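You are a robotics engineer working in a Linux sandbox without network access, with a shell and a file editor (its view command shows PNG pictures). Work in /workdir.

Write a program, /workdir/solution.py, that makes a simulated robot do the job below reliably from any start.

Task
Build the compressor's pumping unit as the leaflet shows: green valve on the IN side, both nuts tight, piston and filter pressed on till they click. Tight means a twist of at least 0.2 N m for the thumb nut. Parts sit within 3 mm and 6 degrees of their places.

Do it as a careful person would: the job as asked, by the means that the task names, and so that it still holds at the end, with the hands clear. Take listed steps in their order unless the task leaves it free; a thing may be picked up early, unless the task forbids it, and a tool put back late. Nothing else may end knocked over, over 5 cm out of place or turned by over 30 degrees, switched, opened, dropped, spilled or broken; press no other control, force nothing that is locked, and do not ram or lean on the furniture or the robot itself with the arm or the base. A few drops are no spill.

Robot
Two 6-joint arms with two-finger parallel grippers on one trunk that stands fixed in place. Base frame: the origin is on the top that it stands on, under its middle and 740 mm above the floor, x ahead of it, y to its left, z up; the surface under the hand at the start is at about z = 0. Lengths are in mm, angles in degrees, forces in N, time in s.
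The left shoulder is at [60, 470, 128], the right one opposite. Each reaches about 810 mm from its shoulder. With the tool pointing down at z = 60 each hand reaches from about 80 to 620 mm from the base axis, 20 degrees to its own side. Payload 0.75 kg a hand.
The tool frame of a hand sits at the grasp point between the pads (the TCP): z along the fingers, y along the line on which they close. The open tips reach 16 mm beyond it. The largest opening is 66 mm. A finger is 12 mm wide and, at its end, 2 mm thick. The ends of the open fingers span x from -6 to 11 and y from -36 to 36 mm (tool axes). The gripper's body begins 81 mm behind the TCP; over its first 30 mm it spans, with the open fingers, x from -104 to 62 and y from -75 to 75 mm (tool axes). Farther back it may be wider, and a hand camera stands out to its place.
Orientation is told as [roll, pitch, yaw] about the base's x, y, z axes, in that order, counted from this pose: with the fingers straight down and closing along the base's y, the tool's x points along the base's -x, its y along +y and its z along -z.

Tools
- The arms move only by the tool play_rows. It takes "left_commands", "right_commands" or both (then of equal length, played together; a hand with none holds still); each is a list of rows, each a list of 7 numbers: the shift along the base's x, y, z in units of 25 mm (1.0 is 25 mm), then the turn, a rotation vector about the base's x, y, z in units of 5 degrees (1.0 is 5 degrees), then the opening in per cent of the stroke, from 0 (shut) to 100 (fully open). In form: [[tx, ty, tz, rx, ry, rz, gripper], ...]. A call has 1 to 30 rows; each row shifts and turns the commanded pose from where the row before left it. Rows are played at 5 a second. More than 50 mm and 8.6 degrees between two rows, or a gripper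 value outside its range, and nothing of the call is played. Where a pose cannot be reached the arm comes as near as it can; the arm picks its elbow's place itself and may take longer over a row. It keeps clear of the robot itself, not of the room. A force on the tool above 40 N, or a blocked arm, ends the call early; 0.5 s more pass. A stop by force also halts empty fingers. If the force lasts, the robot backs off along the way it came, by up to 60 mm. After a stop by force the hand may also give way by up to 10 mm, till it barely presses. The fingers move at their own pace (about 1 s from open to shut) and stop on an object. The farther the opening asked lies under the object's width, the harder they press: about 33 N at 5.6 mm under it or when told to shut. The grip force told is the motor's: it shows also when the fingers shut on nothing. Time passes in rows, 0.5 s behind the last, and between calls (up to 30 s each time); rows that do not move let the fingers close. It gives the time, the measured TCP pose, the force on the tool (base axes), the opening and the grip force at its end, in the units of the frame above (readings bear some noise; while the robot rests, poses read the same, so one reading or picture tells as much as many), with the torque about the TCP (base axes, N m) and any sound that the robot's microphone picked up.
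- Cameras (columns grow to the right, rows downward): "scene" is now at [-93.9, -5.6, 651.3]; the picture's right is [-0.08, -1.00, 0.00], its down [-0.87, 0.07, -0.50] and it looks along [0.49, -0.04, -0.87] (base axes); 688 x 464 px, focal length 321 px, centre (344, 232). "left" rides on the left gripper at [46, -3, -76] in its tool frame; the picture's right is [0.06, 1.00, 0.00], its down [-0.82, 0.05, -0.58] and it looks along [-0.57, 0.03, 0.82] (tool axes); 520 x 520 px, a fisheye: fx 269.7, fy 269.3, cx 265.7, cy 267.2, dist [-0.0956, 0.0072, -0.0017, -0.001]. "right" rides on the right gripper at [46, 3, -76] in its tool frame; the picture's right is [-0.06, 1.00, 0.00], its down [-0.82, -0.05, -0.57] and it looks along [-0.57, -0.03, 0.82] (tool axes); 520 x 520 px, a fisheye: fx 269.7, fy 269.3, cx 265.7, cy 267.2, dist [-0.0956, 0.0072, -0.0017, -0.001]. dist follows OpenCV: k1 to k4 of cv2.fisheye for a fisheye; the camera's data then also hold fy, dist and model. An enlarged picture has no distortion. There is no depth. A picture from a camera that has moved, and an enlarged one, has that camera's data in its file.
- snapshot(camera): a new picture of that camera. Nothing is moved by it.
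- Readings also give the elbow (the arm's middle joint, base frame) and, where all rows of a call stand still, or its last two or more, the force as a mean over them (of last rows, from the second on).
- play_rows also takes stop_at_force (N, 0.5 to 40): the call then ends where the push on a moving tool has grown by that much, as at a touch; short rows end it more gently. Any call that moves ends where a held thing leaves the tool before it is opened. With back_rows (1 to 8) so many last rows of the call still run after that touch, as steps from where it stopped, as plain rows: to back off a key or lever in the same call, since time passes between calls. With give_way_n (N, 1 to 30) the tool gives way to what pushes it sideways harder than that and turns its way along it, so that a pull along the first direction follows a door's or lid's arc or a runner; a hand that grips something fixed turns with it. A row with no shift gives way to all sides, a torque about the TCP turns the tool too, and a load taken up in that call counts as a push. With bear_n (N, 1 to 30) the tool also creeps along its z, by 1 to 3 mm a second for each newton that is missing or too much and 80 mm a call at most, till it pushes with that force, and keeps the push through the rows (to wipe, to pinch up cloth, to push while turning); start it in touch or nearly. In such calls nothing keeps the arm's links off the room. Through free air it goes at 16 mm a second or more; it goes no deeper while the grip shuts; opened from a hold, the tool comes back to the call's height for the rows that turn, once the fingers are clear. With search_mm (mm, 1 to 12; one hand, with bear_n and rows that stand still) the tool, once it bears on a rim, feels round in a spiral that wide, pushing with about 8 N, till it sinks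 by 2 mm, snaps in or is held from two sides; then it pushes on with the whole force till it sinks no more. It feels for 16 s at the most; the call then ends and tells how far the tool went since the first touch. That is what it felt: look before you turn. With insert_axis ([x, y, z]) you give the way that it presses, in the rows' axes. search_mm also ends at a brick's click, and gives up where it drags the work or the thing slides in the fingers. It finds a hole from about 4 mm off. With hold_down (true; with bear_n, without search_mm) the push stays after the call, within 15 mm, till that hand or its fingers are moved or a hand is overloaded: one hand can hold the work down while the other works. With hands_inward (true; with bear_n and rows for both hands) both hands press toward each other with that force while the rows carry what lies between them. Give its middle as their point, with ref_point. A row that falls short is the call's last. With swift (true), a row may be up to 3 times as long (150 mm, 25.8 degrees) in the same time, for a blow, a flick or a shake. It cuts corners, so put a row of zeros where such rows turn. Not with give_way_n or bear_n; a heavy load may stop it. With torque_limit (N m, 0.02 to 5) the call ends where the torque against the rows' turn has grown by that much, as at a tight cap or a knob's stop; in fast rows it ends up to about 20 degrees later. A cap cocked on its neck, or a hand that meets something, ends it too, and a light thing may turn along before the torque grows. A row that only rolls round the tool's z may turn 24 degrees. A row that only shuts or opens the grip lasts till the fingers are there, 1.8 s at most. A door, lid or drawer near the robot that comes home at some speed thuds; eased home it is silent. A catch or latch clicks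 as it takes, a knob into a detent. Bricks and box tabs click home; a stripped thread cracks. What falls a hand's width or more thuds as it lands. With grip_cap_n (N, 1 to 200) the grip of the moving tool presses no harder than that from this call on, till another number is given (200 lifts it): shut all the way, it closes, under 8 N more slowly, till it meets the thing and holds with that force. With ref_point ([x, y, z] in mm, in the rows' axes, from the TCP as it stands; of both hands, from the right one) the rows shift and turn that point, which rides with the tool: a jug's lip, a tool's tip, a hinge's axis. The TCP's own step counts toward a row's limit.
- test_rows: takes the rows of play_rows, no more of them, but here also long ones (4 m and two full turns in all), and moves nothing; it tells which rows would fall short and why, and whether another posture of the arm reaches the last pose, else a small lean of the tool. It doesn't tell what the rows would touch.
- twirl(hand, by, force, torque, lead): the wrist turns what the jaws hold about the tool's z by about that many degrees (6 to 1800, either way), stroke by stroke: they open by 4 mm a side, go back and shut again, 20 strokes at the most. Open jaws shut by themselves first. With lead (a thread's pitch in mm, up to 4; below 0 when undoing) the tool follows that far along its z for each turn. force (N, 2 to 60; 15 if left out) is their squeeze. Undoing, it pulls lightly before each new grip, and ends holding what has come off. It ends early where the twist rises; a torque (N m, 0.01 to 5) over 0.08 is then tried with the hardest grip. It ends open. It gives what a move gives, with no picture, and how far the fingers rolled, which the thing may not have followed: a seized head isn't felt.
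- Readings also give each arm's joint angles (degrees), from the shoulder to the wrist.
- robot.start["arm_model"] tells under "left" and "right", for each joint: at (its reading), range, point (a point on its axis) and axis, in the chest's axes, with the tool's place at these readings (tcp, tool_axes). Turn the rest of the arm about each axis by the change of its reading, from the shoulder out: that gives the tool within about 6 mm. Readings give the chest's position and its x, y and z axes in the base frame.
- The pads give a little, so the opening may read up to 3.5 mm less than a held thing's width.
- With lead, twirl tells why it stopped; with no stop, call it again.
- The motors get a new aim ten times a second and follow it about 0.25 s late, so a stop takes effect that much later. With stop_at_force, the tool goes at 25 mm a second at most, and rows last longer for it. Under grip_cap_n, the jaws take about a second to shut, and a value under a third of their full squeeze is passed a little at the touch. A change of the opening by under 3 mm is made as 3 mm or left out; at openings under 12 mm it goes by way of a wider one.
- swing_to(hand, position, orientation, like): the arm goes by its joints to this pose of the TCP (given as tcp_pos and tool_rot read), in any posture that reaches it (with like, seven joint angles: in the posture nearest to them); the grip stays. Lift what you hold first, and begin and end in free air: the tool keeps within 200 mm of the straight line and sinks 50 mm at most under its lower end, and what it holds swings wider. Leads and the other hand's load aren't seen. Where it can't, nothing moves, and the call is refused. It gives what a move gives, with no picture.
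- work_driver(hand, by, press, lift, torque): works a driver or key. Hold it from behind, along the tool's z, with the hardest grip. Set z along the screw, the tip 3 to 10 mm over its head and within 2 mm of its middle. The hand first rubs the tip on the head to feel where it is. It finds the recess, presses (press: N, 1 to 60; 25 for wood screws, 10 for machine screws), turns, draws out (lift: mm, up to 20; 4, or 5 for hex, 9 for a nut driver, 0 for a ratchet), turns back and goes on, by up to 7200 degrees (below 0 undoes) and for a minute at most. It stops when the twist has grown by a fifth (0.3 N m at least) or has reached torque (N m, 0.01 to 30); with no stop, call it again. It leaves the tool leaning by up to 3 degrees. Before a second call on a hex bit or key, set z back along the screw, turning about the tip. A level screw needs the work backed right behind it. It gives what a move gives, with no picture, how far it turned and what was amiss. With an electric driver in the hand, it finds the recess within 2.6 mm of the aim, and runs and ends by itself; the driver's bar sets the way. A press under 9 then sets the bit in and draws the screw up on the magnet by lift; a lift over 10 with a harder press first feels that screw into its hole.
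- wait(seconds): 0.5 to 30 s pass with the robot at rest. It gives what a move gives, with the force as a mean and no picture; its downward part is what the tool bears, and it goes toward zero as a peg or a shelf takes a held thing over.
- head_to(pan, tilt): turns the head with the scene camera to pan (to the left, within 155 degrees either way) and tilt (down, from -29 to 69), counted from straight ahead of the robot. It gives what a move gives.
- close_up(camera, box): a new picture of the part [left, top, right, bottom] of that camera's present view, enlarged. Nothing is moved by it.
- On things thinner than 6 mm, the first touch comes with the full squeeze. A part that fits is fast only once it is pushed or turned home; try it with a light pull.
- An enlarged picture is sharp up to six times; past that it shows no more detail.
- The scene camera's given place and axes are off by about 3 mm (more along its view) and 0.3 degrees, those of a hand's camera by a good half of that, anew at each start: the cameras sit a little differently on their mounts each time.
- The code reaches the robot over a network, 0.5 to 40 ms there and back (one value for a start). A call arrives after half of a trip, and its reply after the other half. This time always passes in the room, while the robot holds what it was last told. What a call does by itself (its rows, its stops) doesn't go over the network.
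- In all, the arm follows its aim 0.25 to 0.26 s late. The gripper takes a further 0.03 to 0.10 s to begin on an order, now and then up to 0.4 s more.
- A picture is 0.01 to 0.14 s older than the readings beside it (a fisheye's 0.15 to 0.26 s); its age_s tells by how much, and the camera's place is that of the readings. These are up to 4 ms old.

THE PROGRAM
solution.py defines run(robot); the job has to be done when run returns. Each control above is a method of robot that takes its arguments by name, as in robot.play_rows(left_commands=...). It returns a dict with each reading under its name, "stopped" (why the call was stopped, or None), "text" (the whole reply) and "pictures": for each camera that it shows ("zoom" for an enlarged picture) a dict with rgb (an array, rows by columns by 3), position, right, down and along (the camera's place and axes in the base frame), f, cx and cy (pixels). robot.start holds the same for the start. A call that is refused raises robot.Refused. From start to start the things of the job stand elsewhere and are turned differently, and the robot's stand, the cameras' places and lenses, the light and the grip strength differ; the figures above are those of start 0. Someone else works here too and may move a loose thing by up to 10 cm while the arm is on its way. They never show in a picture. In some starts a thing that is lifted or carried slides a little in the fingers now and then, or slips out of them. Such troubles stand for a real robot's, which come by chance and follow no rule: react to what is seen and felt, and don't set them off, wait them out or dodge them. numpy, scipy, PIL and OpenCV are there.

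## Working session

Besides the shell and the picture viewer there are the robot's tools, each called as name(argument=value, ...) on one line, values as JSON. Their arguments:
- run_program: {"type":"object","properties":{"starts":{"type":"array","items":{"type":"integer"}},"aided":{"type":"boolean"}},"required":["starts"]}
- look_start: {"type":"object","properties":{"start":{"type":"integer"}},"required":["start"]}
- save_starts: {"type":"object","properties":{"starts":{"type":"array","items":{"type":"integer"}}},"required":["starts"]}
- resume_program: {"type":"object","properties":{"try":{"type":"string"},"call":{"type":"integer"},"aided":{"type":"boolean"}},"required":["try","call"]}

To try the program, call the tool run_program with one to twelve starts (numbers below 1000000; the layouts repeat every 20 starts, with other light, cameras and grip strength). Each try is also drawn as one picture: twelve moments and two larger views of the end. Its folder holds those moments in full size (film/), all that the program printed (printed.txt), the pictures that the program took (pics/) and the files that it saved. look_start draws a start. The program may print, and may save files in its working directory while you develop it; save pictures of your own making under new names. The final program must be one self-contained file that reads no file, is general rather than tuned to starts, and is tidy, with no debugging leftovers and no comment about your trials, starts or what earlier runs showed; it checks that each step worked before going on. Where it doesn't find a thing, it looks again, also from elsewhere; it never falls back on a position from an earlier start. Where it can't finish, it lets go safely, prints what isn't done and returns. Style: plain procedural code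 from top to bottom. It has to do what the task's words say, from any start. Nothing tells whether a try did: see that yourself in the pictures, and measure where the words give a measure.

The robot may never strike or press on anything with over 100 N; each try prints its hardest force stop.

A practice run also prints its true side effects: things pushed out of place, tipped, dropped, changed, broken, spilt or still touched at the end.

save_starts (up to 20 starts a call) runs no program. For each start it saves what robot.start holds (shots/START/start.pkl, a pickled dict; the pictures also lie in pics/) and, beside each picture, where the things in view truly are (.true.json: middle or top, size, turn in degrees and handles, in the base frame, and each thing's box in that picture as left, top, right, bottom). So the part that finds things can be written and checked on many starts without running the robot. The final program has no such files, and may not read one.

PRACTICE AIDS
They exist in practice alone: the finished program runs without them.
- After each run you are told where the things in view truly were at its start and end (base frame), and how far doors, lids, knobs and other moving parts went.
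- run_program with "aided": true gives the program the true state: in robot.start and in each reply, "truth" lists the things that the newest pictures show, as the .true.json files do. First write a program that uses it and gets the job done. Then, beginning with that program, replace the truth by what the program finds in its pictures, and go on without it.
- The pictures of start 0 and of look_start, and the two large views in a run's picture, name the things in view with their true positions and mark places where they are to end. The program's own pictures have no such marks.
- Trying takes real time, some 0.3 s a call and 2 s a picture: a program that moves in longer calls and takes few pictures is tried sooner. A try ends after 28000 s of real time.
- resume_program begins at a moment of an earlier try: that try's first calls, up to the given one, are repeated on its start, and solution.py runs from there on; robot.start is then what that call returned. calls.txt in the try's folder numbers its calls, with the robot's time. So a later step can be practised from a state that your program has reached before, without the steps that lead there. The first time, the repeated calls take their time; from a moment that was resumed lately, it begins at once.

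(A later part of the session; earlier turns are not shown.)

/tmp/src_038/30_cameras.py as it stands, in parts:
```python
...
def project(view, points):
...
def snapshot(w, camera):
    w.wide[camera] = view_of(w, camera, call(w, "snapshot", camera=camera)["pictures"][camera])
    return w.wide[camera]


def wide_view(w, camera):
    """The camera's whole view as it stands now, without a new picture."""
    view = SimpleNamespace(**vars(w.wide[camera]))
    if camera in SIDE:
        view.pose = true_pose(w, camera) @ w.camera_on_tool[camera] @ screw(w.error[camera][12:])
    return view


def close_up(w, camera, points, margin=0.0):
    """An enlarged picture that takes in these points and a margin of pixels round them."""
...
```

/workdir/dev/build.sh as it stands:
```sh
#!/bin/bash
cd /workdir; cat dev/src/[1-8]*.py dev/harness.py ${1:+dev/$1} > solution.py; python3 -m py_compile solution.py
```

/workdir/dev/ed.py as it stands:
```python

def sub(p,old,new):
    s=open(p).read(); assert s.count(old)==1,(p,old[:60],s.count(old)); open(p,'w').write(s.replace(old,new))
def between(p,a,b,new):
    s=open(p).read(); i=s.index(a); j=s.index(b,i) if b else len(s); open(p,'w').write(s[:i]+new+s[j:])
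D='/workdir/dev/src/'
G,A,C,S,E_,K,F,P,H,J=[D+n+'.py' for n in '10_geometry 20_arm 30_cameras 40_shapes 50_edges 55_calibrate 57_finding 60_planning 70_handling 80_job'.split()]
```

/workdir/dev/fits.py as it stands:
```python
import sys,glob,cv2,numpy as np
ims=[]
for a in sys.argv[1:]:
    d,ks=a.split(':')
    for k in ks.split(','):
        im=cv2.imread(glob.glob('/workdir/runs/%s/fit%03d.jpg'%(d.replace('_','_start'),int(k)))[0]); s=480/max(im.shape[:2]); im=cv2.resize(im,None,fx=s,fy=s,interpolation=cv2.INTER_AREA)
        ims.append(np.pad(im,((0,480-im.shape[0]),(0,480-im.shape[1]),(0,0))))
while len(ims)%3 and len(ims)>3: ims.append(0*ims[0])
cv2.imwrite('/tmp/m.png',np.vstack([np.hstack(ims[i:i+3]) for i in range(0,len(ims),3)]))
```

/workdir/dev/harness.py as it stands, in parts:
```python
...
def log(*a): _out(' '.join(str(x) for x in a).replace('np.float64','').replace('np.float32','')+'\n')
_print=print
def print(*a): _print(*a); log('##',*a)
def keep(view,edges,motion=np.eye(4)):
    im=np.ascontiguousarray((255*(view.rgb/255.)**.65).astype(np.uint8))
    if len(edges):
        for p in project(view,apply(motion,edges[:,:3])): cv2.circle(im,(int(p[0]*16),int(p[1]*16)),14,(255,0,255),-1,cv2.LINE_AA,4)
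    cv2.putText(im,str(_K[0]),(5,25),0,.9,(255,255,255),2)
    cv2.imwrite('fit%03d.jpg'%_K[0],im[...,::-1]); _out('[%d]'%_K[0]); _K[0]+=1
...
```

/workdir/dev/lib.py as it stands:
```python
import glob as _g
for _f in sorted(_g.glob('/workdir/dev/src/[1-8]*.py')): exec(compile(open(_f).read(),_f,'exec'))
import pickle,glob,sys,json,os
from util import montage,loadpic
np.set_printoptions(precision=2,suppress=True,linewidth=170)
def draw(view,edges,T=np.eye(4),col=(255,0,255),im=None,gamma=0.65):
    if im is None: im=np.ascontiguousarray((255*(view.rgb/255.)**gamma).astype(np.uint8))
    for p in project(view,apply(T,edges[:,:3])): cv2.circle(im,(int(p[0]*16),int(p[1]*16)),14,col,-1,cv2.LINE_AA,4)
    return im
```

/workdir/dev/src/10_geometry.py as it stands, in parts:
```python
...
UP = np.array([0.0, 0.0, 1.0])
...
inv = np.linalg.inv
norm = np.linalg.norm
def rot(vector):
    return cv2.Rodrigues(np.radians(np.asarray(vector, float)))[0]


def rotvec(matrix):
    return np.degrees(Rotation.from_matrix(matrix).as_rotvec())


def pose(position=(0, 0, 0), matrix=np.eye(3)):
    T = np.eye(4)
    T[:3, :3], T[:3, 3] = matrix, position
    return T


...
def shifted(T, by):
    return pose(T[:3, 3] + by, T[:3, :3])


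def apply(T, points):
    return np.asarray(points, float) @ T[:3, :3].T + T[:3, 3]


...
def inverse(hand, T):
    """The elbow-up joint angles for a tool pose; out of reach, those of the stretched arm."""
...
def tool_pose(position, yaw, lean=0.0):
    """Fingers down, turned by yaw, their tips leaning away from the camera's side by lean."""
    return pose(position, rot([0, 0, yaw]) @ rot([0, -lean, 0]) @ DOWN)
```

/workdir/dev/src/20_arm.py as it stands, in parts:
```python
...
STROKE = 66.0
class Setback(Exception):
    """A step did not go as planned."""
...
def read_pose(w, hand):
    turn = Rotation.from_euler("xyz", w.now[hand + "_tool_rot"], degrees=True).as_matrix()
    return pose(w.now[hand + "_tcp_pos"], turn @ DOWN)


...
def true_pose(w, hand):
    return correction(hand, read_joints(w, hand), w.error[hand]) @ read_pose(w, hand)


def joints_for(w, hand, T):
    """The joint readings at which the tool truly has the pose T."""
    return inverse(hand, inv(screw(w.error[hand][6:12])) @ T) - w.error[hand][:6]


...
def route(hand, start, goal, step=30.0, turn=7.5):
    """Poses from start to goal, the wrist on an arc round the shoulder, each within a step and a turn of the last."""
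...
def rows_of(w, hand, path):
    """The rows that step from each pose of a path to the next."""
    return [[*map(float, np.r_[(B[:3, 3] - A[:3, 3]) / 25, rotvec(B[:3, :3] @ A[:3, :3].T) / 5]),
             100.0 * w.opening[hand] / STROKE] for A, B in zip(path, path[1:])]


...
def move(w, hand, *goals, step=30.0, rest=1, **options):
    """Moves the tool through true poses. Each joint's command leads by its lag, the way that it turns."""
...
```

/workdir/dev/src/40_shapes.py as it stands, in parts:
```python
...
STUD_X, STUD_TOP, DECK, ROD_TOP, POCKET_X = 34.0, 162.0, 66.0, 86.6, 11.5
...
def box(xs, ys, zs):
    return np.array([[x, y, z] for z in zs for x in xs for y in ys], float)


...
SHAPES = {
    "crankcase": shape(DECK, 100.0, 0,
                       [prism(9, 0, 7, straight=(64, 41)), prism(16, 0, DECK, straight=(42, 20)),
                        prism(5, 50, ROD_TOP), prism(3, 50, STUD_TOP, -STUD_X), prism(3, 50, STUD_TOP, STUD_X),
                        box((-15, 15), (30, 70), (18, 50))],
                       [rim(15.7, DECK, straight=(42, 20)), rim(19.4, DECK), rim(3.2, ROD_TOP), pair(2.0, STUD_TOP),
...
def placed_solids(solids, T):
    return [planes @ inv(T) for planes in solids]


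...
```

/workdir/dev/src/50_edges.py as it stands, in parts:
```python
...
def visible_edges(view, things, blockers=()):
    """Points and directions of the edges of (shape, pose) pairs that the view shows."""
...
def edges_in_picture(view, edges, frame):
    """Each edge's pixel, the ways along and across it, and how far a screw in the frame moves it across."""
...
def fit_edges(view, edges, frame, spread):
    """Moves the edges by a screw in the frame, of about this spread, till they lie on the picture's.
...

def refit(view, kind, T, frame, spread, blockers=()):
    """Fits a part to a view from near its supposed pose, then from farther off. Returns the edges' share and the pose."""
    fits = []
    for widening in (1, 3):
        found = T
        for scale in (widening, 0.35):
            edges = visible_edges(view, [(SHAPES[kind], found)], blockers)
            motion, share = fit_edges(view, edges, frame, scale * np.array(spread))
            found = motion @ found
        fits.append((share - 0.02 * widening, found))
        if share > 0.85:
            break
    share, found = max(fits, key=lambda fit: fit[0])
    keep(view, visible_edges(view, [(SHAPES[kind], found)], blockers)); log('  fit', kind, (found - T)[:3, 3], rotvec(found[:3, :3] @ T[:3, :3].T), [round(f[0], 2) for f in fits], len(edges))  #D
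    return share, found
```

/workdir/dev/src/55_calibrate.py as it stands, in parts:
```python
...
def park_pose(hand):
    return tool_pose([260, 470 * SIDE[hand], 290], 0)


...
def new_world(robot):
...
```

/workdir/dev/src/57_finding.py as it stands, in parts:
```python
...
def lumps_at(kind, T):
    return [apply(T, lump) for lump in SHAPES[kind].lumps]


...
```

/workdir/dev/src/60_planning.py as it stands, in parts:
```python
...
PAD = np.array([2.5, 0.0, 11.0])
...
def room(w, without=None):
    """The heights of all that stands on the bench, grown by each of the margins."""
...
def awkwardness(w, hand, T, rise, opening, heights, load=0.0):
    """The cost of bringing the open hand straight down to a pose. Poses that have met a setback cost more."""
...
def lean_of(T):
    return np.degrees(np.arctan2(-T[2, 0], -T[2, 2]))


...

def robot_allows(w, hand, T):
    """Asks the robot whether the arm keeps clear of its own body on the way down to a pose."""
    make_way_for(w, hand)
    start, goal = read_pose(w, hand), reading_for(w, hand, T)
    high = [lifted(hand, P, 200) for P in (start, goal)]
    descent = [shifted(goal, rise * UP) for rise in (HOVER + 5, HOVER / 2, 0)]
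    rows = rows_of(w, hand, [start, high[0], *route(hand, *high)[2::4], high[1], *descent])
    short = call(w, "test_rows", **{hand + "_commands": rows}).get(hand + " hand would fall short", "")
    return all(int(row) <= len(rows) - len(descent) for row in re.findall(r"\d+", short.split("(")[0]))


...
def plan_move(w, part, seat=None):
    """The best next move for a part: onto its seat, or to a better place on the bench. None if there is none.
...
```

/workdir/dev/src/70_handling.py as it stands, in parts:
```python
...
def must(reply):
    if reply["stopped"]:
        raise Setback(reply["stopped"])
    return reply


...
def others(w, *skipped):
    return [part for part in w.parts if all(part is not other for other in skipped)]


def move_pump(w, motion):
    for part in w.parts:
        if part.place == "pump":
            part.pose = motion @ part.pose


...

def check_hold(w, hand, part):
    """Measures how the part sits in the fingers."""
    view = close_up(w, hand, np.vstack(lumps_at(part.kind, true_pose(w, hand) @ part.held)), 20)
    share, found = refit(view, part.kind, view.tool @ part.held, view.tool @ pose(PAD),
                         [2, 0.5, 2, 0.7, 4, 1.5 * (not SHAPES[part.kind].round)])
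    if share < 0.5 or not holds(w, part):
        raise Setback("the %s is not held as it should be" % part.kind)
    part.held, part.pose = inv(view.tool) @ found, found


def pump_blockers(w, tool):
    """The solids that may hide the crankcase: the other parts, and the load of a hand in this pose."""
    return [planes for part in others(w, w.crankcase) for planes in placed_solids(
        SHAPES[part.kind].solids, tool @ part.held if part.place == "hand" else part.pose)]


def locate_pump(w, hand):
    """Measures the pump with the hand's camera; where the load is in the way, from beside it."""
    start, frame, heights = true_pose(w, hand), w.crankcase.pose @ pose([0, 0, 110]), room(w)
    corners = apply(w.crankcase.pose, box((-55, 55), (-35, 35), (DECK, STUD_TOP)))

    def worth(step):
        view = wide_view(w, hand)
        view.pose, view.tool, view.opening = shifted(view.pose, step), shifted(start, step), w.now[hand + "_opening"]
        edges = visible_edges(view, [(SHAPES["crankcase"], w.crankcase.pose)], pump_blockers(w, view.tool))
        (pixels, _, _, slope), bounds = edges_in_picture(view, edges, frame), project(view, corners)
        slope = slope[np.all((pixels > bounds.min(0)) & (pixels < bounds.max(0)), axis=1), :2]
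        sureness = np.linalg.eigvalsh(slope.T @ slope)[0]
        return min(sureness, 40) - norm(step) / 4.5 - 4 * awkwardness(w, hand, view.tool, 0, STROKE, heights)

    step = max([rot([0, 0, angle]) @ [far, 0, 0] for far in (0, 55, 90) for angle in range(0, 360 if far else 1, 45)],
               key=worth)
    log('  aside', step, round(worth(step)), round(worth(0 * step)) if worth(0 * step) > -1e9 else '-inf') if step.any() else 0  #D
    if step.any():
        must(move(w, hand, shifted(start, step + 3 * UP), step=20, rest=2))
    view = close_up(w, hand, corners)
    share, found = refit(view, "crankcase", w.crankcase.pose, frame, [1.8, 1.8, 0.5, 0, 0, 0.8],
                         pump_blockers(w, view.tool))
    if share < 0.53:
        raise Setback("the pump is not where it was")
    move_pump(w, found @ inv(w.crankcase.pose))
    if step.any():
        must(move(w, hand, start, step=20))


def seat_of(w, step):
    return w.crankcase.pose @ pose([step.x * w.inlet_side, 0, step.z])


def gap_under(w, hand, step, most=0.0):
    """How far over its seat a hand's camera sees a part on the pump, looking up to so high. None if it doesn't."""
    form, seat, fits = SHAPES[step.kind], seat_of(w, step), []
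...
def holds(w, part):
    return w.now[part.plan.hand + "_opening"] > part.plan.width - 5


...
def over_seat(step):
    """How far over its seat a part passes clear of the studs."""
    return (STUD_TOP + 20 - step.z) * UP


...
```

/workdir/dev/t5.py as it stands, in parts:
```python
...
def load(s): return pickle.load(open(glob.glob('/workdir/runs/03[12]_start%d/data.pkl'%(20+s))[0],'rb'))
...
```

```bash
cd /workdir; sed -n '118,160p' runs/063_start101/log.txt | cut -c1-150; python3 dev/fits.py 063_101:43,44,45,46,47,48,50,51,52
```

```text
[40]  seated 6.0 [-0.5 -0.8 -4.5] 0.97 100
[41]  seated 12.0 [-0.5 -0.5 -2.4] 0.32 107
[42]  seated 18.0 [ 1.9 -0.9  2.9] 0.17 107
  settle [-0.7 -0.1  5.3] [-0.4  0.7  3. ] [ 1.7 -1.2  1.6] [-0.6 -0.3  0.8]
  sink 4>0.2 3>-0.0 3>0.1 left 1.3 [2.7, 6.6, 10.5]
[43]  seated 0.0 [-0.6  0.7  0.5] 0.96 69
== checkpoint 8 call 349 t 566.5
nut left leans 5/5 cost 0.3/2.3 True 300  t 585.7 call 354
[44]  locate nut [-0.1  0.2  0.7] 0.99
  settle [-2.2  4.2  7.5] [ 0.4  0.4 -0.6]
  gripped 25.1 27.5 [ 0.2  1.1 -3. ]
  >> 363 play_rows stopped in row 5 (left hand): the held thing left the tool; the commanded pose is now the measured one
## Trouble with the nut: stopped in row 5 (left hand): the held thing left the tool; the commanded pose i
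survey cra[271  79] nut[ 375 -173] nut[359 -24] fil[ 316 -258]L missing []
nut left leans 5/5 cost 0.1/2.2 True 300  t 611.2 call 376
[45]  locate nut [0.1 0.4 0.8] 1.0
  settle [-2.4  1.6  7.8] [-0.5  0.2 -1.8]
  gripped 24.8 26.6 [-0.3  0.4 -2.1]
[46]  fit crankcase [0. 0. 0.] [0. 0. 0.] [-0.02, -0.06] 0
## Trouble with the nut: the pump is not where it was
[47]  fit nut [-0.1  0.4 -0.3] [ 0.3 -0.1  0. ] [0.97] 149
  sink 9>11.0 16>16.4 4>0.1 3>-0.0 3>0.1 left 1.4 [-1.1, 3.5, 13.4]
survey cra[271  79] nut[240 -71] nut[ 375 -173] fil[ 316 -258]L missing []
nut left leans 5/5 cost 0.0/2.2 True 300  t 679.6 call 415
[48]  locate nut [0.3 0.3 0.5] 1.0
  settle [-2.1  4.   4.9] [ 1.2 -0.2 -0.7]
  gripped 24.6 32.3 [ 0.5 -0.2 -1.6]
[49]  fit crankcase [ 0.7 -0.1 -0. ] [-0.  -0.   0.1] [0.98] 21
[50]  fit nut [-0.1 -1.  -3.3] [-0.6  0.1 -0. ] [0.97] 143
  settle [0.2 0.7 9.8] [ 0.7 -0.1 -0.4]
  sink 9>7.8 left -0.7 [-0.3, -0.3, 3.1]
  foot at [-0.3 -0.5  3.8]
  twist 0.00 z 160.7 [ 4.2 -0.7 16.3] 24.6 31.7 
[51]  locate nut [-0.3 -1.2 -2.3] 0.71
  settle [-0.1  1.   8.5] [-0.3 -0.8  0. ]
  twist 0.00 z 158.7 [ 1.4  1.  17.3] 24.6 26.3 
[52]  locate nut [ 0.5  1.1 -2.5] 0.98
  settle [-0.   0.4  8.6] [-0.6 -0.4  0.2]
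  twist 0.00 z 156.6 [ 2.2 -0.2 17.2] 24.8 26.7 
[53]  locate nut [ 0.  -0.2 -0.5] 0.99
  settle [-0.4  0.5  9.1] [-0.7 -0.1 -0.6]
  twist 0.00 z 155.5 [ 2.8 -0.5 16.5] 24.8 26.6 
[54]  locate nut [-0.4 -0.6  0.3] 0.99
```

View /tmp/m.png

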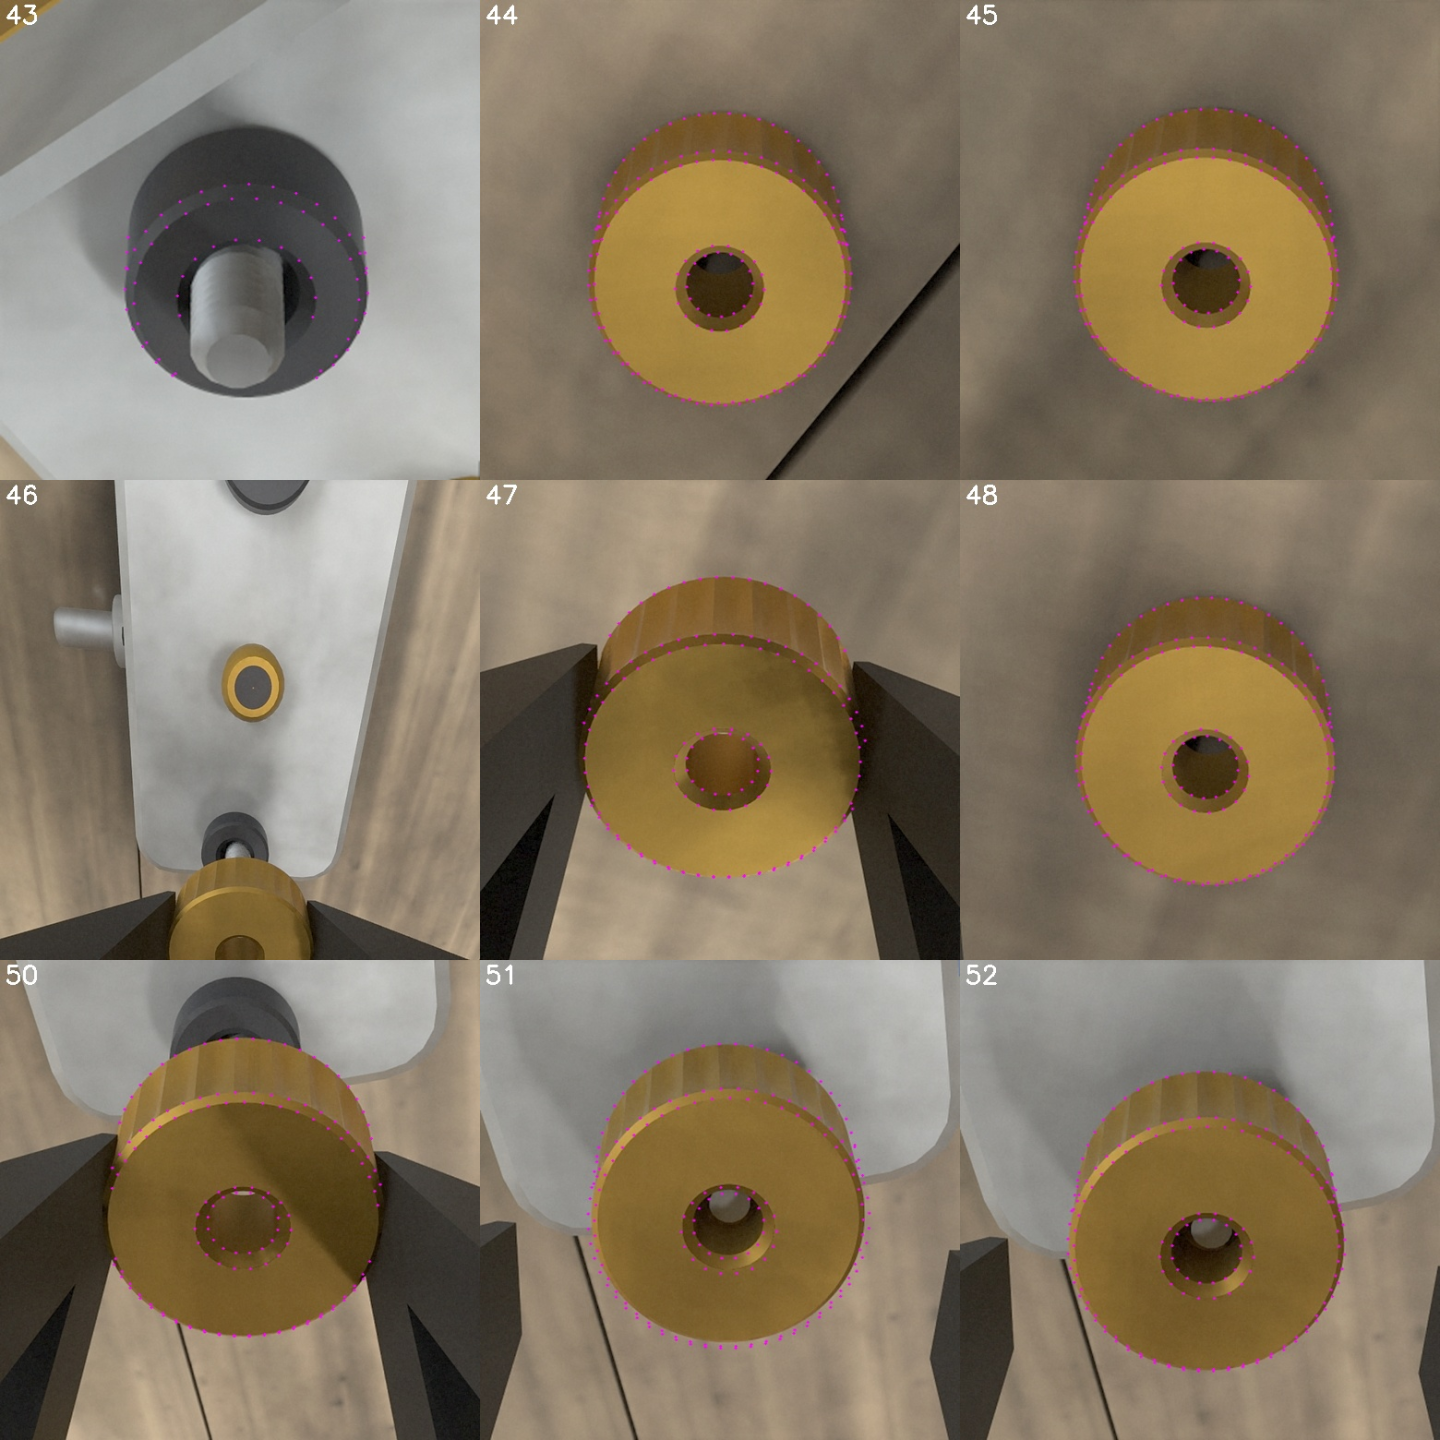

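```bash
cd /workdir; cat > dev/expG.py <<'EOF'
def run(robot):
    r=robot.snapshot(camera='scene')
    for x in r['truth']:
        if 'nut' in x['name'] or 'spacer' in x['name']: _print({k:v for k,v in x.items() if k not in('box','boxes')})
EOF
dev/build.sh expG.py
cat > dev/tview2.py <<'EOF'
from lib import *
w,n=pickle.load(open('/workdir/runs/063_start101/cp_8.pkl','rb'))
import lib
robot_allows=lambda *a:True
exec(open('src/60_planning.py').read().replace('def robot_allows(','def robot_allows_old(').replace("log(","print("))
step=w.steps[9]; part=[p for p in w.parts if p.kind=='nut'][0]
p=plan_move(w,part,seat_of(w,step)); hand=p.hand; part.place='hand'; part.held=p.held
start=shifted(p.goal@inv(p.held),over_seat(step)); print(joints_for(w,hand,start),lean_of(start))
heights=room(w); frame=w.crankcase.pose @ pose([0, 0, 110]); corners = apply(w.crankcase.pose, box((-55, 55), (-35, 35), (DECK, STUD_TOP)))
for st in [rot([0, 0, angle]) @ [far, 0, 0] for far in (0, 55, 90) for angle in range(0, 360 if far else 1, 45)]:
    view=SimpleNamespace(**vars(w.wide[hand])); view.tool=shifted(start,st); view.pose=view.tool@w.camera_on_tool[hand]; view.opening=25
    edges=visible_edges(view,[(SHAPES['crankcase'],w.crankcase.pose)],pump_blockers(w,view.tool))
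    (pixels, _, _, slope), bounds = edges_in_picture(view, edges, frame), project(view, corners)
    s2 = slope[np.all((pixels > bounds.min(0)) & (pixels < bounds.max(0)), axis=1), :2]
    print(st.round(),len(edges),len(s2),np.linalg.eigvalsh(s2.T@s2),awkwardness(w, hand, view.tool, 0, STROKE, heights))
EOF
cd dev; python3 tview2.py
```

```text
[ 69.15  20.7   97.04   1.8   63.42 -21.19] 3.45127610758501e-13
[0. 0. 0.] 64 31 [ 0.73 31.04] 0.004989607628763125
[55.  0.  0.] 72 46 [ 6.45 42.73] inf
[39. 39.  0.] 70 38 [10.72 73.68] inf
[ 0. 55.  0.] 59 23 [ 0.68 36.05] 0.003956707523620185
[-39.  39.   0.] 6 0 [0. 0.] inf
[-55.   0.   0.] 0 0 [0. 0.] inf
[-39. -39.   0.] 27 4 [0.05 1.39] 0.022283180844305014
[ -0. -55.   0.] 70 34 [ 0.56 19.11] 0.006475839343150608
[ 39. -39.   0.] 83 42 [ 2.24 32.93] 0.008871099094678448
[90.  0.  0.] 63 39 [ 4.49 44.98] inf
[64. 64.  0.] 10 10 [ 0.  28.3] inf
[ 0. 90.  0.] 60 13 [ 1.1 23.8] inf
[-64.  64.   0.] 23 0 [0. 0.] inf
[-90.   0.   0.] 0 0 [0. 0.] inf
[-64. -64.   0.] 7 0 [0. 0.] inf
[ -0. -90.   0.] 74 37 [ 0.48 14.72] 0.007784007032389086
[ 64. -64.   0.] 116 64 [ 2.11 32.59] 0.01215040997572463
```

resume_program(try="063_start101", call=374, aided=true)

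```text
start 101: the program ran to its end; ended at 611 s after 1 calls; force stops 0; side effects: none; picture: runs/064_start101/film.png
truly, at the start (base frame, mm): cylinder liner middle [87.0, 198.0, 25.0], turned -176.0 degrees; finned cylinder middle [393.0, 225.0, 23.0], turned -110.0 degrees; valve plate middle [259.0, 354.0, 5.0], turned 2.0 degrees; inlet valve middle [202.0, -225.0, 10.0], turned 93.0 degrees; outlet valve middle [391.0, -127.0, 10.0], turned -68.0 degrees; cylinder head middle [420.0, -9.0, 18.0], turned 176.0 degrees; black spacer middle [432.0, -102.0, 4.0], turned -64.0 degrees; black spacer middle [387.0, 61.0, 4.0], turned 120.0 degrees; piston middle [423.0, 367.0, 14.0], turned 152.0 degrees; thumb nut middle [298.0, -59.0, 7.0], turned 39.0 degrees; thumb nut middle [373.0, -171.0, 7.0], turned -155.0 degrees; intake filter middle [337.0, -261.0, 15.0], turned 168.0 degrees; pump crankcase middle [280.0, 80.0, 81.0], turned -90.0 degrees; leaflet middle [605.0, 98.0, 133.0], turned -97.0 degrees
truly, at the end (base frame, mm): finned cylinder middle [270.0, 82.0, 89.0], turned -89.0 degrees; valve plate middle [270.0, 80.0, 117.0], turned -90.0 degrees; inlet valve middle [270.0, 92.0, 126.0], turned 32.0 degrees; outlet valve middle [270.0, 69.0, 126.0], turned 156.0 degrees; cylinder head middle [270.0, 80.0, 140.0], turned -90.0 degrees; black spacer middle [270.0, 48.0, 150.0], turned -39.0 degrees; black spacer middle [271.0, 115.0, 150.0], turned 105.0 degrees; piston middle [270.0, 81.0, 86.0], turned 92.0 degrees; thumb nut middle [357.0, -22.0, 7.0], turned -149.0 degrees; thumb nut middle [373.0, -171.0, 7.0], turned -155.0 degrees; intake filter middle [337.0, -261.0, 15.0], turned 168.0 degrees; regulator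 bonnet middle [355.0, 720.0, 32.0], turned -90.0 degrees; wooden stand middle [240.0, 775.0, 11.0], turned -90.0 degrees
{'name': 'black spacer', 'centre': [270.0, 48.0, 150.0], 'size': [16.0, 16.0, 8.0], 'yaw': -39.0, 'tilt': 0, 'foot_top_z': [146.0, 154.0]}
{'name': 'black spacer', 'centre': [271.0, 115.0, 150.0], 'size': [16.0, 16.0, 8.0], 'yaw': 105.0, 'tilt': 0, 'foot_top_z': [146.0, 154.0]}
{'name': 'thumb nut', 'centre': [357.0, -22.0, 7.0], 'size': [26.0, 26.0, 13.0], 'yaw': -149.0, 'tilt': 180, 'foot_top_z': [0.0, 13.0]}
{'name': 'thumb nut', 'centre': [373.0, -171.0, 7.0], 'size': [26.0, 26.0, 13.0], 'yaw': -155.0, 'tilt': 0, 'foot_top_z': [0.0, 13.0]}
```

```bash
cd /workdir
python3 - <<'EOF'
import glob,re,pickle,numpy as np
seen=set()
for f in sorted(glob.glob('/workdir/runs/*_start*/log.txt')):
    t=open(f).read()
    if not t.lstrip().startswith('labels'): continue
    s=int(re.search(r'start(\d+)',f).group(1))
    if s in seen: continue
    seen.add(s); ev=[]; last=None; tr=None
    for l in t.split('\n'):
        if l.startswith('## Trouble'): tr=l
        if l.startswith('survey'):
            cur=[(k,int(x),int(y),L) for k,x,y,L in re.findall(r'(\w+)\[ *(-?\d+) +(-?\d+)\](L?)',l)]
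            if last and tr and ('not where it was' in tr and 'pump' not in tr or 'left the tool' in tr):
                k=tr.split('with the ')[1][:3]
                a=[c for c in last if c[0]==k]; b=[c for c in cur if c[0]==k]
                for c in b:
                    if a:
                        d=min(a,key=lambda q:np.hypot(q[1]-c[1],q[2]-c[2]))
                        if np.hypot(d[1]-c[1],d[2]-c[2])>6 or 'left the' in tr and len(b)==1: ev.append('%s %s(%d,%d)+(%d,%d)%s'%('SLIP' if 'left the' in tr else 'MOVE',k,d[1],d[2],c[1]-d[1],c[2]-d[2],c[3]))
            last=cur; tr=None
    if ev: print(s,*ev)
print(len(seen))
m=pickle.load(open(glob.glob('/workdir/shots/0/start.pkl')[0],'rb'))['arm_model']['left']
print([j['range'] for j in m['joints']] if 'joints' in m else m)
EOF
cat dev/mc.py
```

```text
41 MOVE fin(400,230)+(-14,-83)
47 SLIP hea(243,-174)+(1,-8) MOVE nut(441,-46)+(-18,73)
66 MOVE fil(376,-77)+(37,53)L
49 MOVE fin(172,155)+(0,-24) MOVE fin(172,131)+(-8,37)
55 MOVE val(61,140)+(107,63) SLIP val(168,203)+(-2,2)
56 MOVE fin(253,225)+(-65,-52)
54 MOVE pis(252,155)+(8,64) SLIP nut(291,-249)+(0,0)
57 MOVE pis(362,473)+(86,11)
60 MOVE red(221,-203)+(40,46)
61 MOVE spa(388,64)+(-31,-88)
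63 MOVE val(219,361)+(-42,-84)
64 MOVE pis(34,288)+(-87,47)
71 SLIP fin(470,52)+(-262,146) SLIP nut(252,-205)+(-12,6)
72 MOVE nut(41,-102)+(-32,5)
76 MOVE val(43,315)+(40,-36)
78 SLIP pis(337,0)+(10,-4) MOVE lin(84,34)+(20,-84) SLIP val(229,245)+(5,-2) SLIP val(234,243)+(4,-4)
79 MOVE val(288,169)+(-90,19)
62 SLIP nut(437,-77)+(-52,77)
65 MOVE lin(86,190)+(83,47) SLIP val(454,257)+(8,-34)
73 MOVE val(223,302)+(7,-61)
101 SLIP nut(300,-61)+(59,37)
103 SLIP val(222,362)+(-11,8)
104 SLIP pis(36,286)+(10,-29)L SLIP fin(159,238)+(8,-14) SLIP hea(238,-163)+(38,202)
106 MOVE val(91,237)+(32,44)
109 MOVE pis(158,-188)+(-76,31)
114 MOVE fil(457,-83)+(-305,260)
115 MOVE val(68,141)+(97,67)
116 MOVE val(49,314)+(-81,-57)
117 MOVE val(255,304)+(70,45)
54
{'at': [54.17, 29.23, 0.0, 46.8, 0.04, 104.99, 53.87], 'range': [[-175.0, 175.0], [-104.0, 70.0], [0.0, 0.0], [2.0, 178.0], [-175.0, 175.0], [-105.0, 126.0], [-175.0, 175.0]], 'point': [[60.0, 470.0, -48.0], [60.0, 470.0, 0.0], [60.0, 470.0, 0.0], [176.2, 309.1, 232.8], [289.8, 151.7, 281.0], [346.6, 73.1, 305.2], [345.5, 74.5, 200.4]], 'axis': [[0.0, 0.0, -1.0], [0.8107, 0.5854, 0.0], [0.0, 0.0, 0.0], [0.8107, 0.5854, 0.0], [-0.5681, 0.7868, -0.2414], [0.8108, 0.5853, -0.0007], [0.011, -0.0141, 0.9998]], 'slides': [False, False, False, False, False, False, False], 'tcp': [344.5, 75.9, 105.5], 'tool_axes': [[-0.9999, 0.0045, 0.0103], [0.0047, 0.9999, 0.014], [-0.0102, 0.0141, -0.9998]]}
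# which moved parts have no pick at all?
from lib import *
exec(open('truthw.py').read())
L=pickle.load(open('layouts.pkl','rb')); rng=np.random.default_rng(int(sys.argv[1])); bad=0; N=int(sys.argv[2])
for n in range(N):
    s=int(rng.integers(20)); w=SimpleNamespace(setbacks=[],error={h:np.zeros(18) for h in SIDE}); parts_from_truth(w,L[s],s)
    order=[k for k,*_ in LEAFLET]; i=int(rng.choice([0,0,1,2,2,3,3,4,5,6,7,9,11])); k=order[i]
    part=[p for p in w.parts if p.kind==k][0]
    w.parts=[p for p in w.parts if p is part or p.kind not in order[:i] or p.kind==k]
    heights=room(w,part); p0=part.pose.copy()
    for _ in range(50):
        a=rng.uniform(0,2*np.pi); T=shifted(p0,rng.uniform(60,100)*np.array([np.cos(a),np.sin(a),0]))
        P=np.vstack(lumps_at(k,T)); 
        if clash(heights[8.0],np.vstack([P,T[:3,3]])*[1,1,0]+[0,0,1])<=0 and P[:,0].min()>-100: break
    else: continue
    part.pose=T; picks=picks_of(w,part,heights)
    if not picks or picks[0].cost>12: bad+=1; print(s,k,p0[:2,3].astype(int),'->',T[:2,3].astype(int),'easel %d'%w.easel[0][:,0].min(),'cost %.0f'%picks[0].cost if picks else 'NONE',flush=True)
print(bad,'of',N)
```

```bash
cd /workdir; grep -l swing_to dev/*.py; grep -n -B3 -A3 swing_to dev/exp*.py | cut -c1-200 | head -40; grep -r -h -o -i "[^;]*joint 1[^;]*" runs/0[0-3]*/printed.txt | sort | uniq -c | sort -rn | head -5 | cut -c1-300;  grep -r -h -o -i "[^;]*joint[^;]*limit[^;]*" runs/0[0-4]*/printed.txt runs/0[0-4]*/log.txt | cut -c1-250 | head -5
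```

```text
(no output)
```

```bash
cd /workdir; cat > dev/expG.py <<'EOF'
def run(robot):
    w=new_world(robot); h='left'
    move(w,h,park_pose(h))
    for name,T in (('a',tool_pose([100,250,200],-90)),('b',tool_pose([30,250,200],-90)),('c',tool_pose([-40,260,200],-120))):
        start=read_pose(w,h)
        rows=rows_of(w,h,[start,*route(h,start,T)[2::4],T])
        r=robot.test_rows(left_commands=rows)
        _print(name,inverse(h,T),r['text'][:700])
    T=tool_pose([30,250,200],-90)
    try:
        r=robot.swing_to(hand=h,position=[30,250,200],orientation=[0,0,-90]); _print('swing',r['left_tcp_pos'],r['left_joint angles'],r['stopped'])
    except robot.Refused as e: _print('refused',e)
EOF
dev/build.sh expG.py
```

```text
(no output)
```

run_program(starts=[0])

```text
start 0: the program ran to its end; ended at 4 s after 5 calls; force stops 0; side effects: none; picture: runs/065_start0/film.png
truly, at the start (base frame, mm): cylinder liner middle [447.0, 167.0, 25.0], turned 58.0 degrees; finned cylinder middle [386.0, 326.0, 23.0], turned 18.0 degrees; valve plate middle [451.0, -27.0, 5.0], turned -94.0 degrees; inlet valve middle [116.0, -75.0, 10.0], turned 42.0 degrees; outlet valve middle [219.0, -205.0, 10.0], turned -43.0 degrees; cylinder head middle [205.0, -332.0, 18.0], turned -13.0 degrees; black spacer middle [298.0, -91.0, 4.0], turned -96.0 degrees; black spacer middle [463.0, -229.0, 4.0], turned -155.0 degrees; piston middle [268.0, 235.0, 14.0], turned 77.0 degrees; thumb nut middle [272.0, -201.0, 7.0], turned 159.0 degrees; thumb nut middle [211.0, -28.0, 7.0], turned -103.0 degrees; intake filter middle [203.0, -82.0, 15.0], turned -14.0 degrees; pump crankcase middle [330.0, 30.0, 81.0], turned -90.0 degrees; leaflet middle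 [626.0, 60.0, 133.0], turned -97.0 degrees
truly, at the end (base frame, mm): cylinder liner middle [447.0, 167.0, 25.0], turned 58.0 degrees; finned cylinder middle [386.0, 326.0, 23.0], turned 18.0 degrees; valve plate middle [451.0, -27.0, 5.0], turned -94.0 degrees; inlet valve middle [116.0, -75.0, 10.0], turned 42.0 degrees; outlet valve middle [219.0, -205.0, 10.0], turned -43.0 degrees; cylinder head middle [205.0, -332.0, 18.0], turned -13.0 degrees; black spacer middle [298.0, -91.0, 4.0], turned -96.0 degrees; black spacer middle [463.0, -229.0, 4.0], turned -155.0 degrees; piston middle [268.0, 235.0, 14.0], turned 77.0 degrees; thumb nut middle [272.0, -201.0, 7.0], turned 159.0 degrees; thumb nut middle [211.0, -28.0, 7.0], turned -103.0 degrees; intake filter middle [203.0, -82.0, 15.0], turned -14.0 degrees; pressure gauge middle [290.0, 673.0, 43.0], turned -90.0 degrees; pump crankcase middle [330.0, 30.0, 81.0], turned -90.0 degrees; regulator bonnet middle [405.0, 670.0, 32.0], turned -90.0 degrees; wooden stand middle [290.0, 725.0, 11.0], turned -90.0 degrees
a [ 79.7 -25.5 120.2  -0.   85.3 -10.3] left hand would fall short: row 4 (row 4: the arm would meet the robot's body; short by 14.0 mm and 4.0 degrees; no clear posture reaches the last pose from here; it does with the tool turned by [0.0, 15.0, 0.0] degrees about the base axes)
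b [ 97.8 -25.8 120.5  -0.   85.4   7.8] left hand would fall short: row 3, 4 (row 3: the arm would meet the robot's body; short by 24.0 mm and 6.0 degrees; no clear posture reaches the last pose from here; it does with the tool turned by [0.0, 30.0, 0.0] degrees about the base axes)
c [115.5 -23.7 118.9  -0.   84.9  -4.5] left hand would fall short: row 4, 5 (row 4: the arm would meet the robot's body; short by 100.0 mm and 26.0 degrees; no clear posture reaches the last pose from here)
refused it found no way there; nothing moved
```

```bash
cd /workdir; grep -h -A12 "^nut .*True" runs/05[29]_*/log.txt runs/063_*/log.txt | grep "foot at" | tr -d '[]' | awk '{print $5}' | sort -n | tr '\n' ' '; python3 - <<'EOF'
exec(open('/workdir/dev/ed.py').read())
s=open(E_).read(); a=s.index('def refit(')
open(E_,'w').write(s[:a]+'''def refit(view, things, frame, spread, blockers=()):
    """Fits (shape, pose) pairs to a view as one body, from near by, then from farther off. Returns as fit_edges does."""
    fits = []
    for widening in (1, 3):
        total = np.eye(4)
        for scale in (widening, 0.35):
            edges = visible_edges(view, [(form, total @ T) for form, T in things], blockers)
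            motion, share = fit_edges(view, edges, frame, scale * np.array(spread))
            total = motion @ total
        fits.append((total, share - 0.02 * widening))
        if share > 0.85:
            break
    total = max(fits, key=lambda fit: fit[1])[0]; T = things[0][1]  #D
    keep(view, visible_edges(view, [(form, total @ T) for form, T in things], blockers)); log('  fit', [k for k in SHAPES if SHAPES[k] is things[0][0]][0], (total @ T - T)[:3, 3], rotvec(total[:3, :3]), [round(f[1], 2) for f in fits], len(edges))  #D
    return max(fits, key=lambda fit: fit[1])


''')
between(H,'def check_hold(','def locate_pump(','''def check_hold(w, hand, part):
    """Measures how the part sits in the fingers."""
    form = SHAPES[part.kind]
    view = close_up(w, hand, np.vstack(lumps_at(part.kind, true_pose(w, hand) @ part.held)), 20)
    motion, share = refit(view, [(form, view.tool @ part.held)], view.tool @ pose(PAD),
                          [2, 0.5, 2, 0.7, 4, 1.5 * (not form.round)])
    if share < 0.5 or not holds(w, part):
        raise Setback("the %s is not held as it should be" % part.kind)
    part.pose = motion @ view.tool @ part.held
    part.held = inv(view.tool) @ part.pose


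''')
between(H,'def locate_pump(','def seat_of(','''def locate_pump(w, hand):
    """Measures the pump with the hand's camera; where the load is in the way, from beside it."""
    start, frame, heights = true_pose(w, hand), w.crankcase.pose @ pose([0, 0, 110]), room(w)
    corners = apply(w.crankcase.pose, box((-55, 55), (-35, 35), (DECK, STUD_TOP)))
    marks = [part for part in w.parts if part.place == "pump" and part.kind in ("crankcase", "head")]
    things = [(SHAPES[part.kind], part.pose) for part in marks]

    def blockers(view):
        return [planes for part in others(w, *marks) for planes in placed_solids(
            SHAPES[part.kind].solids, view.tool @ part.held if part.place == "hand" else part.pose)]

    def worth(step):
        view = wide_view(w, hand)
        view.pose, view.tool, view.opening = shifted(view.pose, step), shifted(start, step), w.now[hand + "_opening"]
        pixels, _, _, slope = edges_in_picture(view, visible_edges(view, things, blockers(view)), frame)
        bounds = project(view, corners)
        slope = slope[np.all((pixels > bounds.min(0)) & (pixels < bounds.max(0)), axis=1), :2]
        sureness = np.linalg.eigvalsh(slope.T @ slope)[0]
        return min(sureness, 40) - norm(step) / 4.5 - 4 * awkwardness(w, hand, view.tool, 0, STROKE, heights)

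    step = max([rot([0, 0, angle]) @ [far, 0, 0] for far in (0, 55, 90) for angle in range(0, 360 if far else 1, 45)],
               key=worth)
    log('  aside', step, round(worth(step)), np.round(worth(0 * step))) if step.any() else 0  #D
    if step.any():
        must(move(w, hand, shifted(start, step + 3 * UP), step=20, rest=2))
    view = close_up(w, hand, corners)
    motion, share = refit(view, things, frame, [1.8, 1.8, 0.5, 0, 0, 0.8], blockers(view))
    if share < 0.53:
        raise Setback("the pump is not where it was")
    move_pump(w, motion)
    if step.any():
        must(move(w, hand, start, step=20))


''')
EOF
grep -h "aside" runs/063_*/log.txt | awk '{print $(NF-1),$NF}' | tr '\n' ';'; grep -n "refit\|pump_blockers" dev/src/*.py | cut -c1-100; cat dev/truthw.py | head -30
```

```text
2.4 2.7 2.8 3. 3.3 3.4 3.4 3.5 3.6 3.7 3.8 3.8 4.1 4.1 4.1 4.2 4.5 4.6 4.6 4.9 5. 5. 5.3 5.4 5.9 6. 6. 6.1 6.1 6.1 6.2 6.2 6.2 6.3 6.3 6.3 6.4 6.4 6.5 6.5 6.5 6.6 6.6 6.6 6.6 6.7 6.7 6.7 6.8 6.8 6.9 7. 7.1 7.1 7.1 7.6 7.9 24 -1;28 5;28 8;27 24;28 6;28 10;28 5;27 20;27 14;27 9;27 3;27 -4;28 12;28 15;28 6;26 5;28 3;28 4;19 -6;18 13;28 4;27 6;22 12;27 19;18 -2;27 10;28 10;28 19;27 22;19 -1;26 24;25 10;28 9;28 9;28 5;25 -1;28 8;28 6;27 5;27 5;28 6;27 19;28 5;28 10;28 13;28 6;26 24;28 25;dev/src/50_edges.py:92:def refit(view, things, frame, spread, blockers=()):
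dev/src/70_handling.py:190:    motion, share = refit(view, [(form, view.tool @ part.held)], view.too
dev/src/70_handling.py:224:    motion, share = refit(view, things, frame, [1.8, 1.8, 0.5, 0, 0, 0.8]
KIND={'cylinder liner':'liner','finned cylinder':'finned cylinder','valve plate':'valve plate','inlet valve':'green valve','outlet valve':'red valve','cylinder head':'head','black spacer':'spacer','piston':'piston','thumb nut':'nut','intake filter':'filter'}
CRANK={10:(230,-120),12:(180,-20),16:(180,-20),18:(230,-120)}
EASEL={10:(540,-100,-88),12:(510,-76,-93),16:(490,-20,-90),18:(540,-130,-88)}
def parts_from_truth(w,truth,layout=None):
    w.parts=[]; c=CRANK.get(layout); e=EASEL.get(layout)
    for t in truth:
        if t['name']=='pump crankcase': c=t['centre'][:2]
        if t['name']=='leaflet': e=(*t['centre'][:2],t['yaw'])
        if t['name'] in KIND:
            k=KIND[t['name']]; lying=45<t['tilt']<135
            w.parts.append(SimpleNamespace(kind=k,pose=resting(k,*t['centre'][:2],t['yaw']+(FILTER_TURN if lying else 0),90 if lying else 0),place='bench'))
    w.crankcase=SimpleNamespace(kind='crankcase',pose=pose([c[0]-10,c[1],0],rot([0,0,-90])),place='pump'); w.parts.append(w.crankcase)
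    T=pose([*e[:2],0],rot([0,0,e[2]+90]))@pose([-97,0,0]); w.clutter=np.zeros(MAP_SIZE,bool); w.easel=w.furniture=[apply(T, box((z / 2 - 4, 200), (-212, 212), (0, z + 10))) for z in range(0, 270, 10)]
FILTER_TURN=180
```

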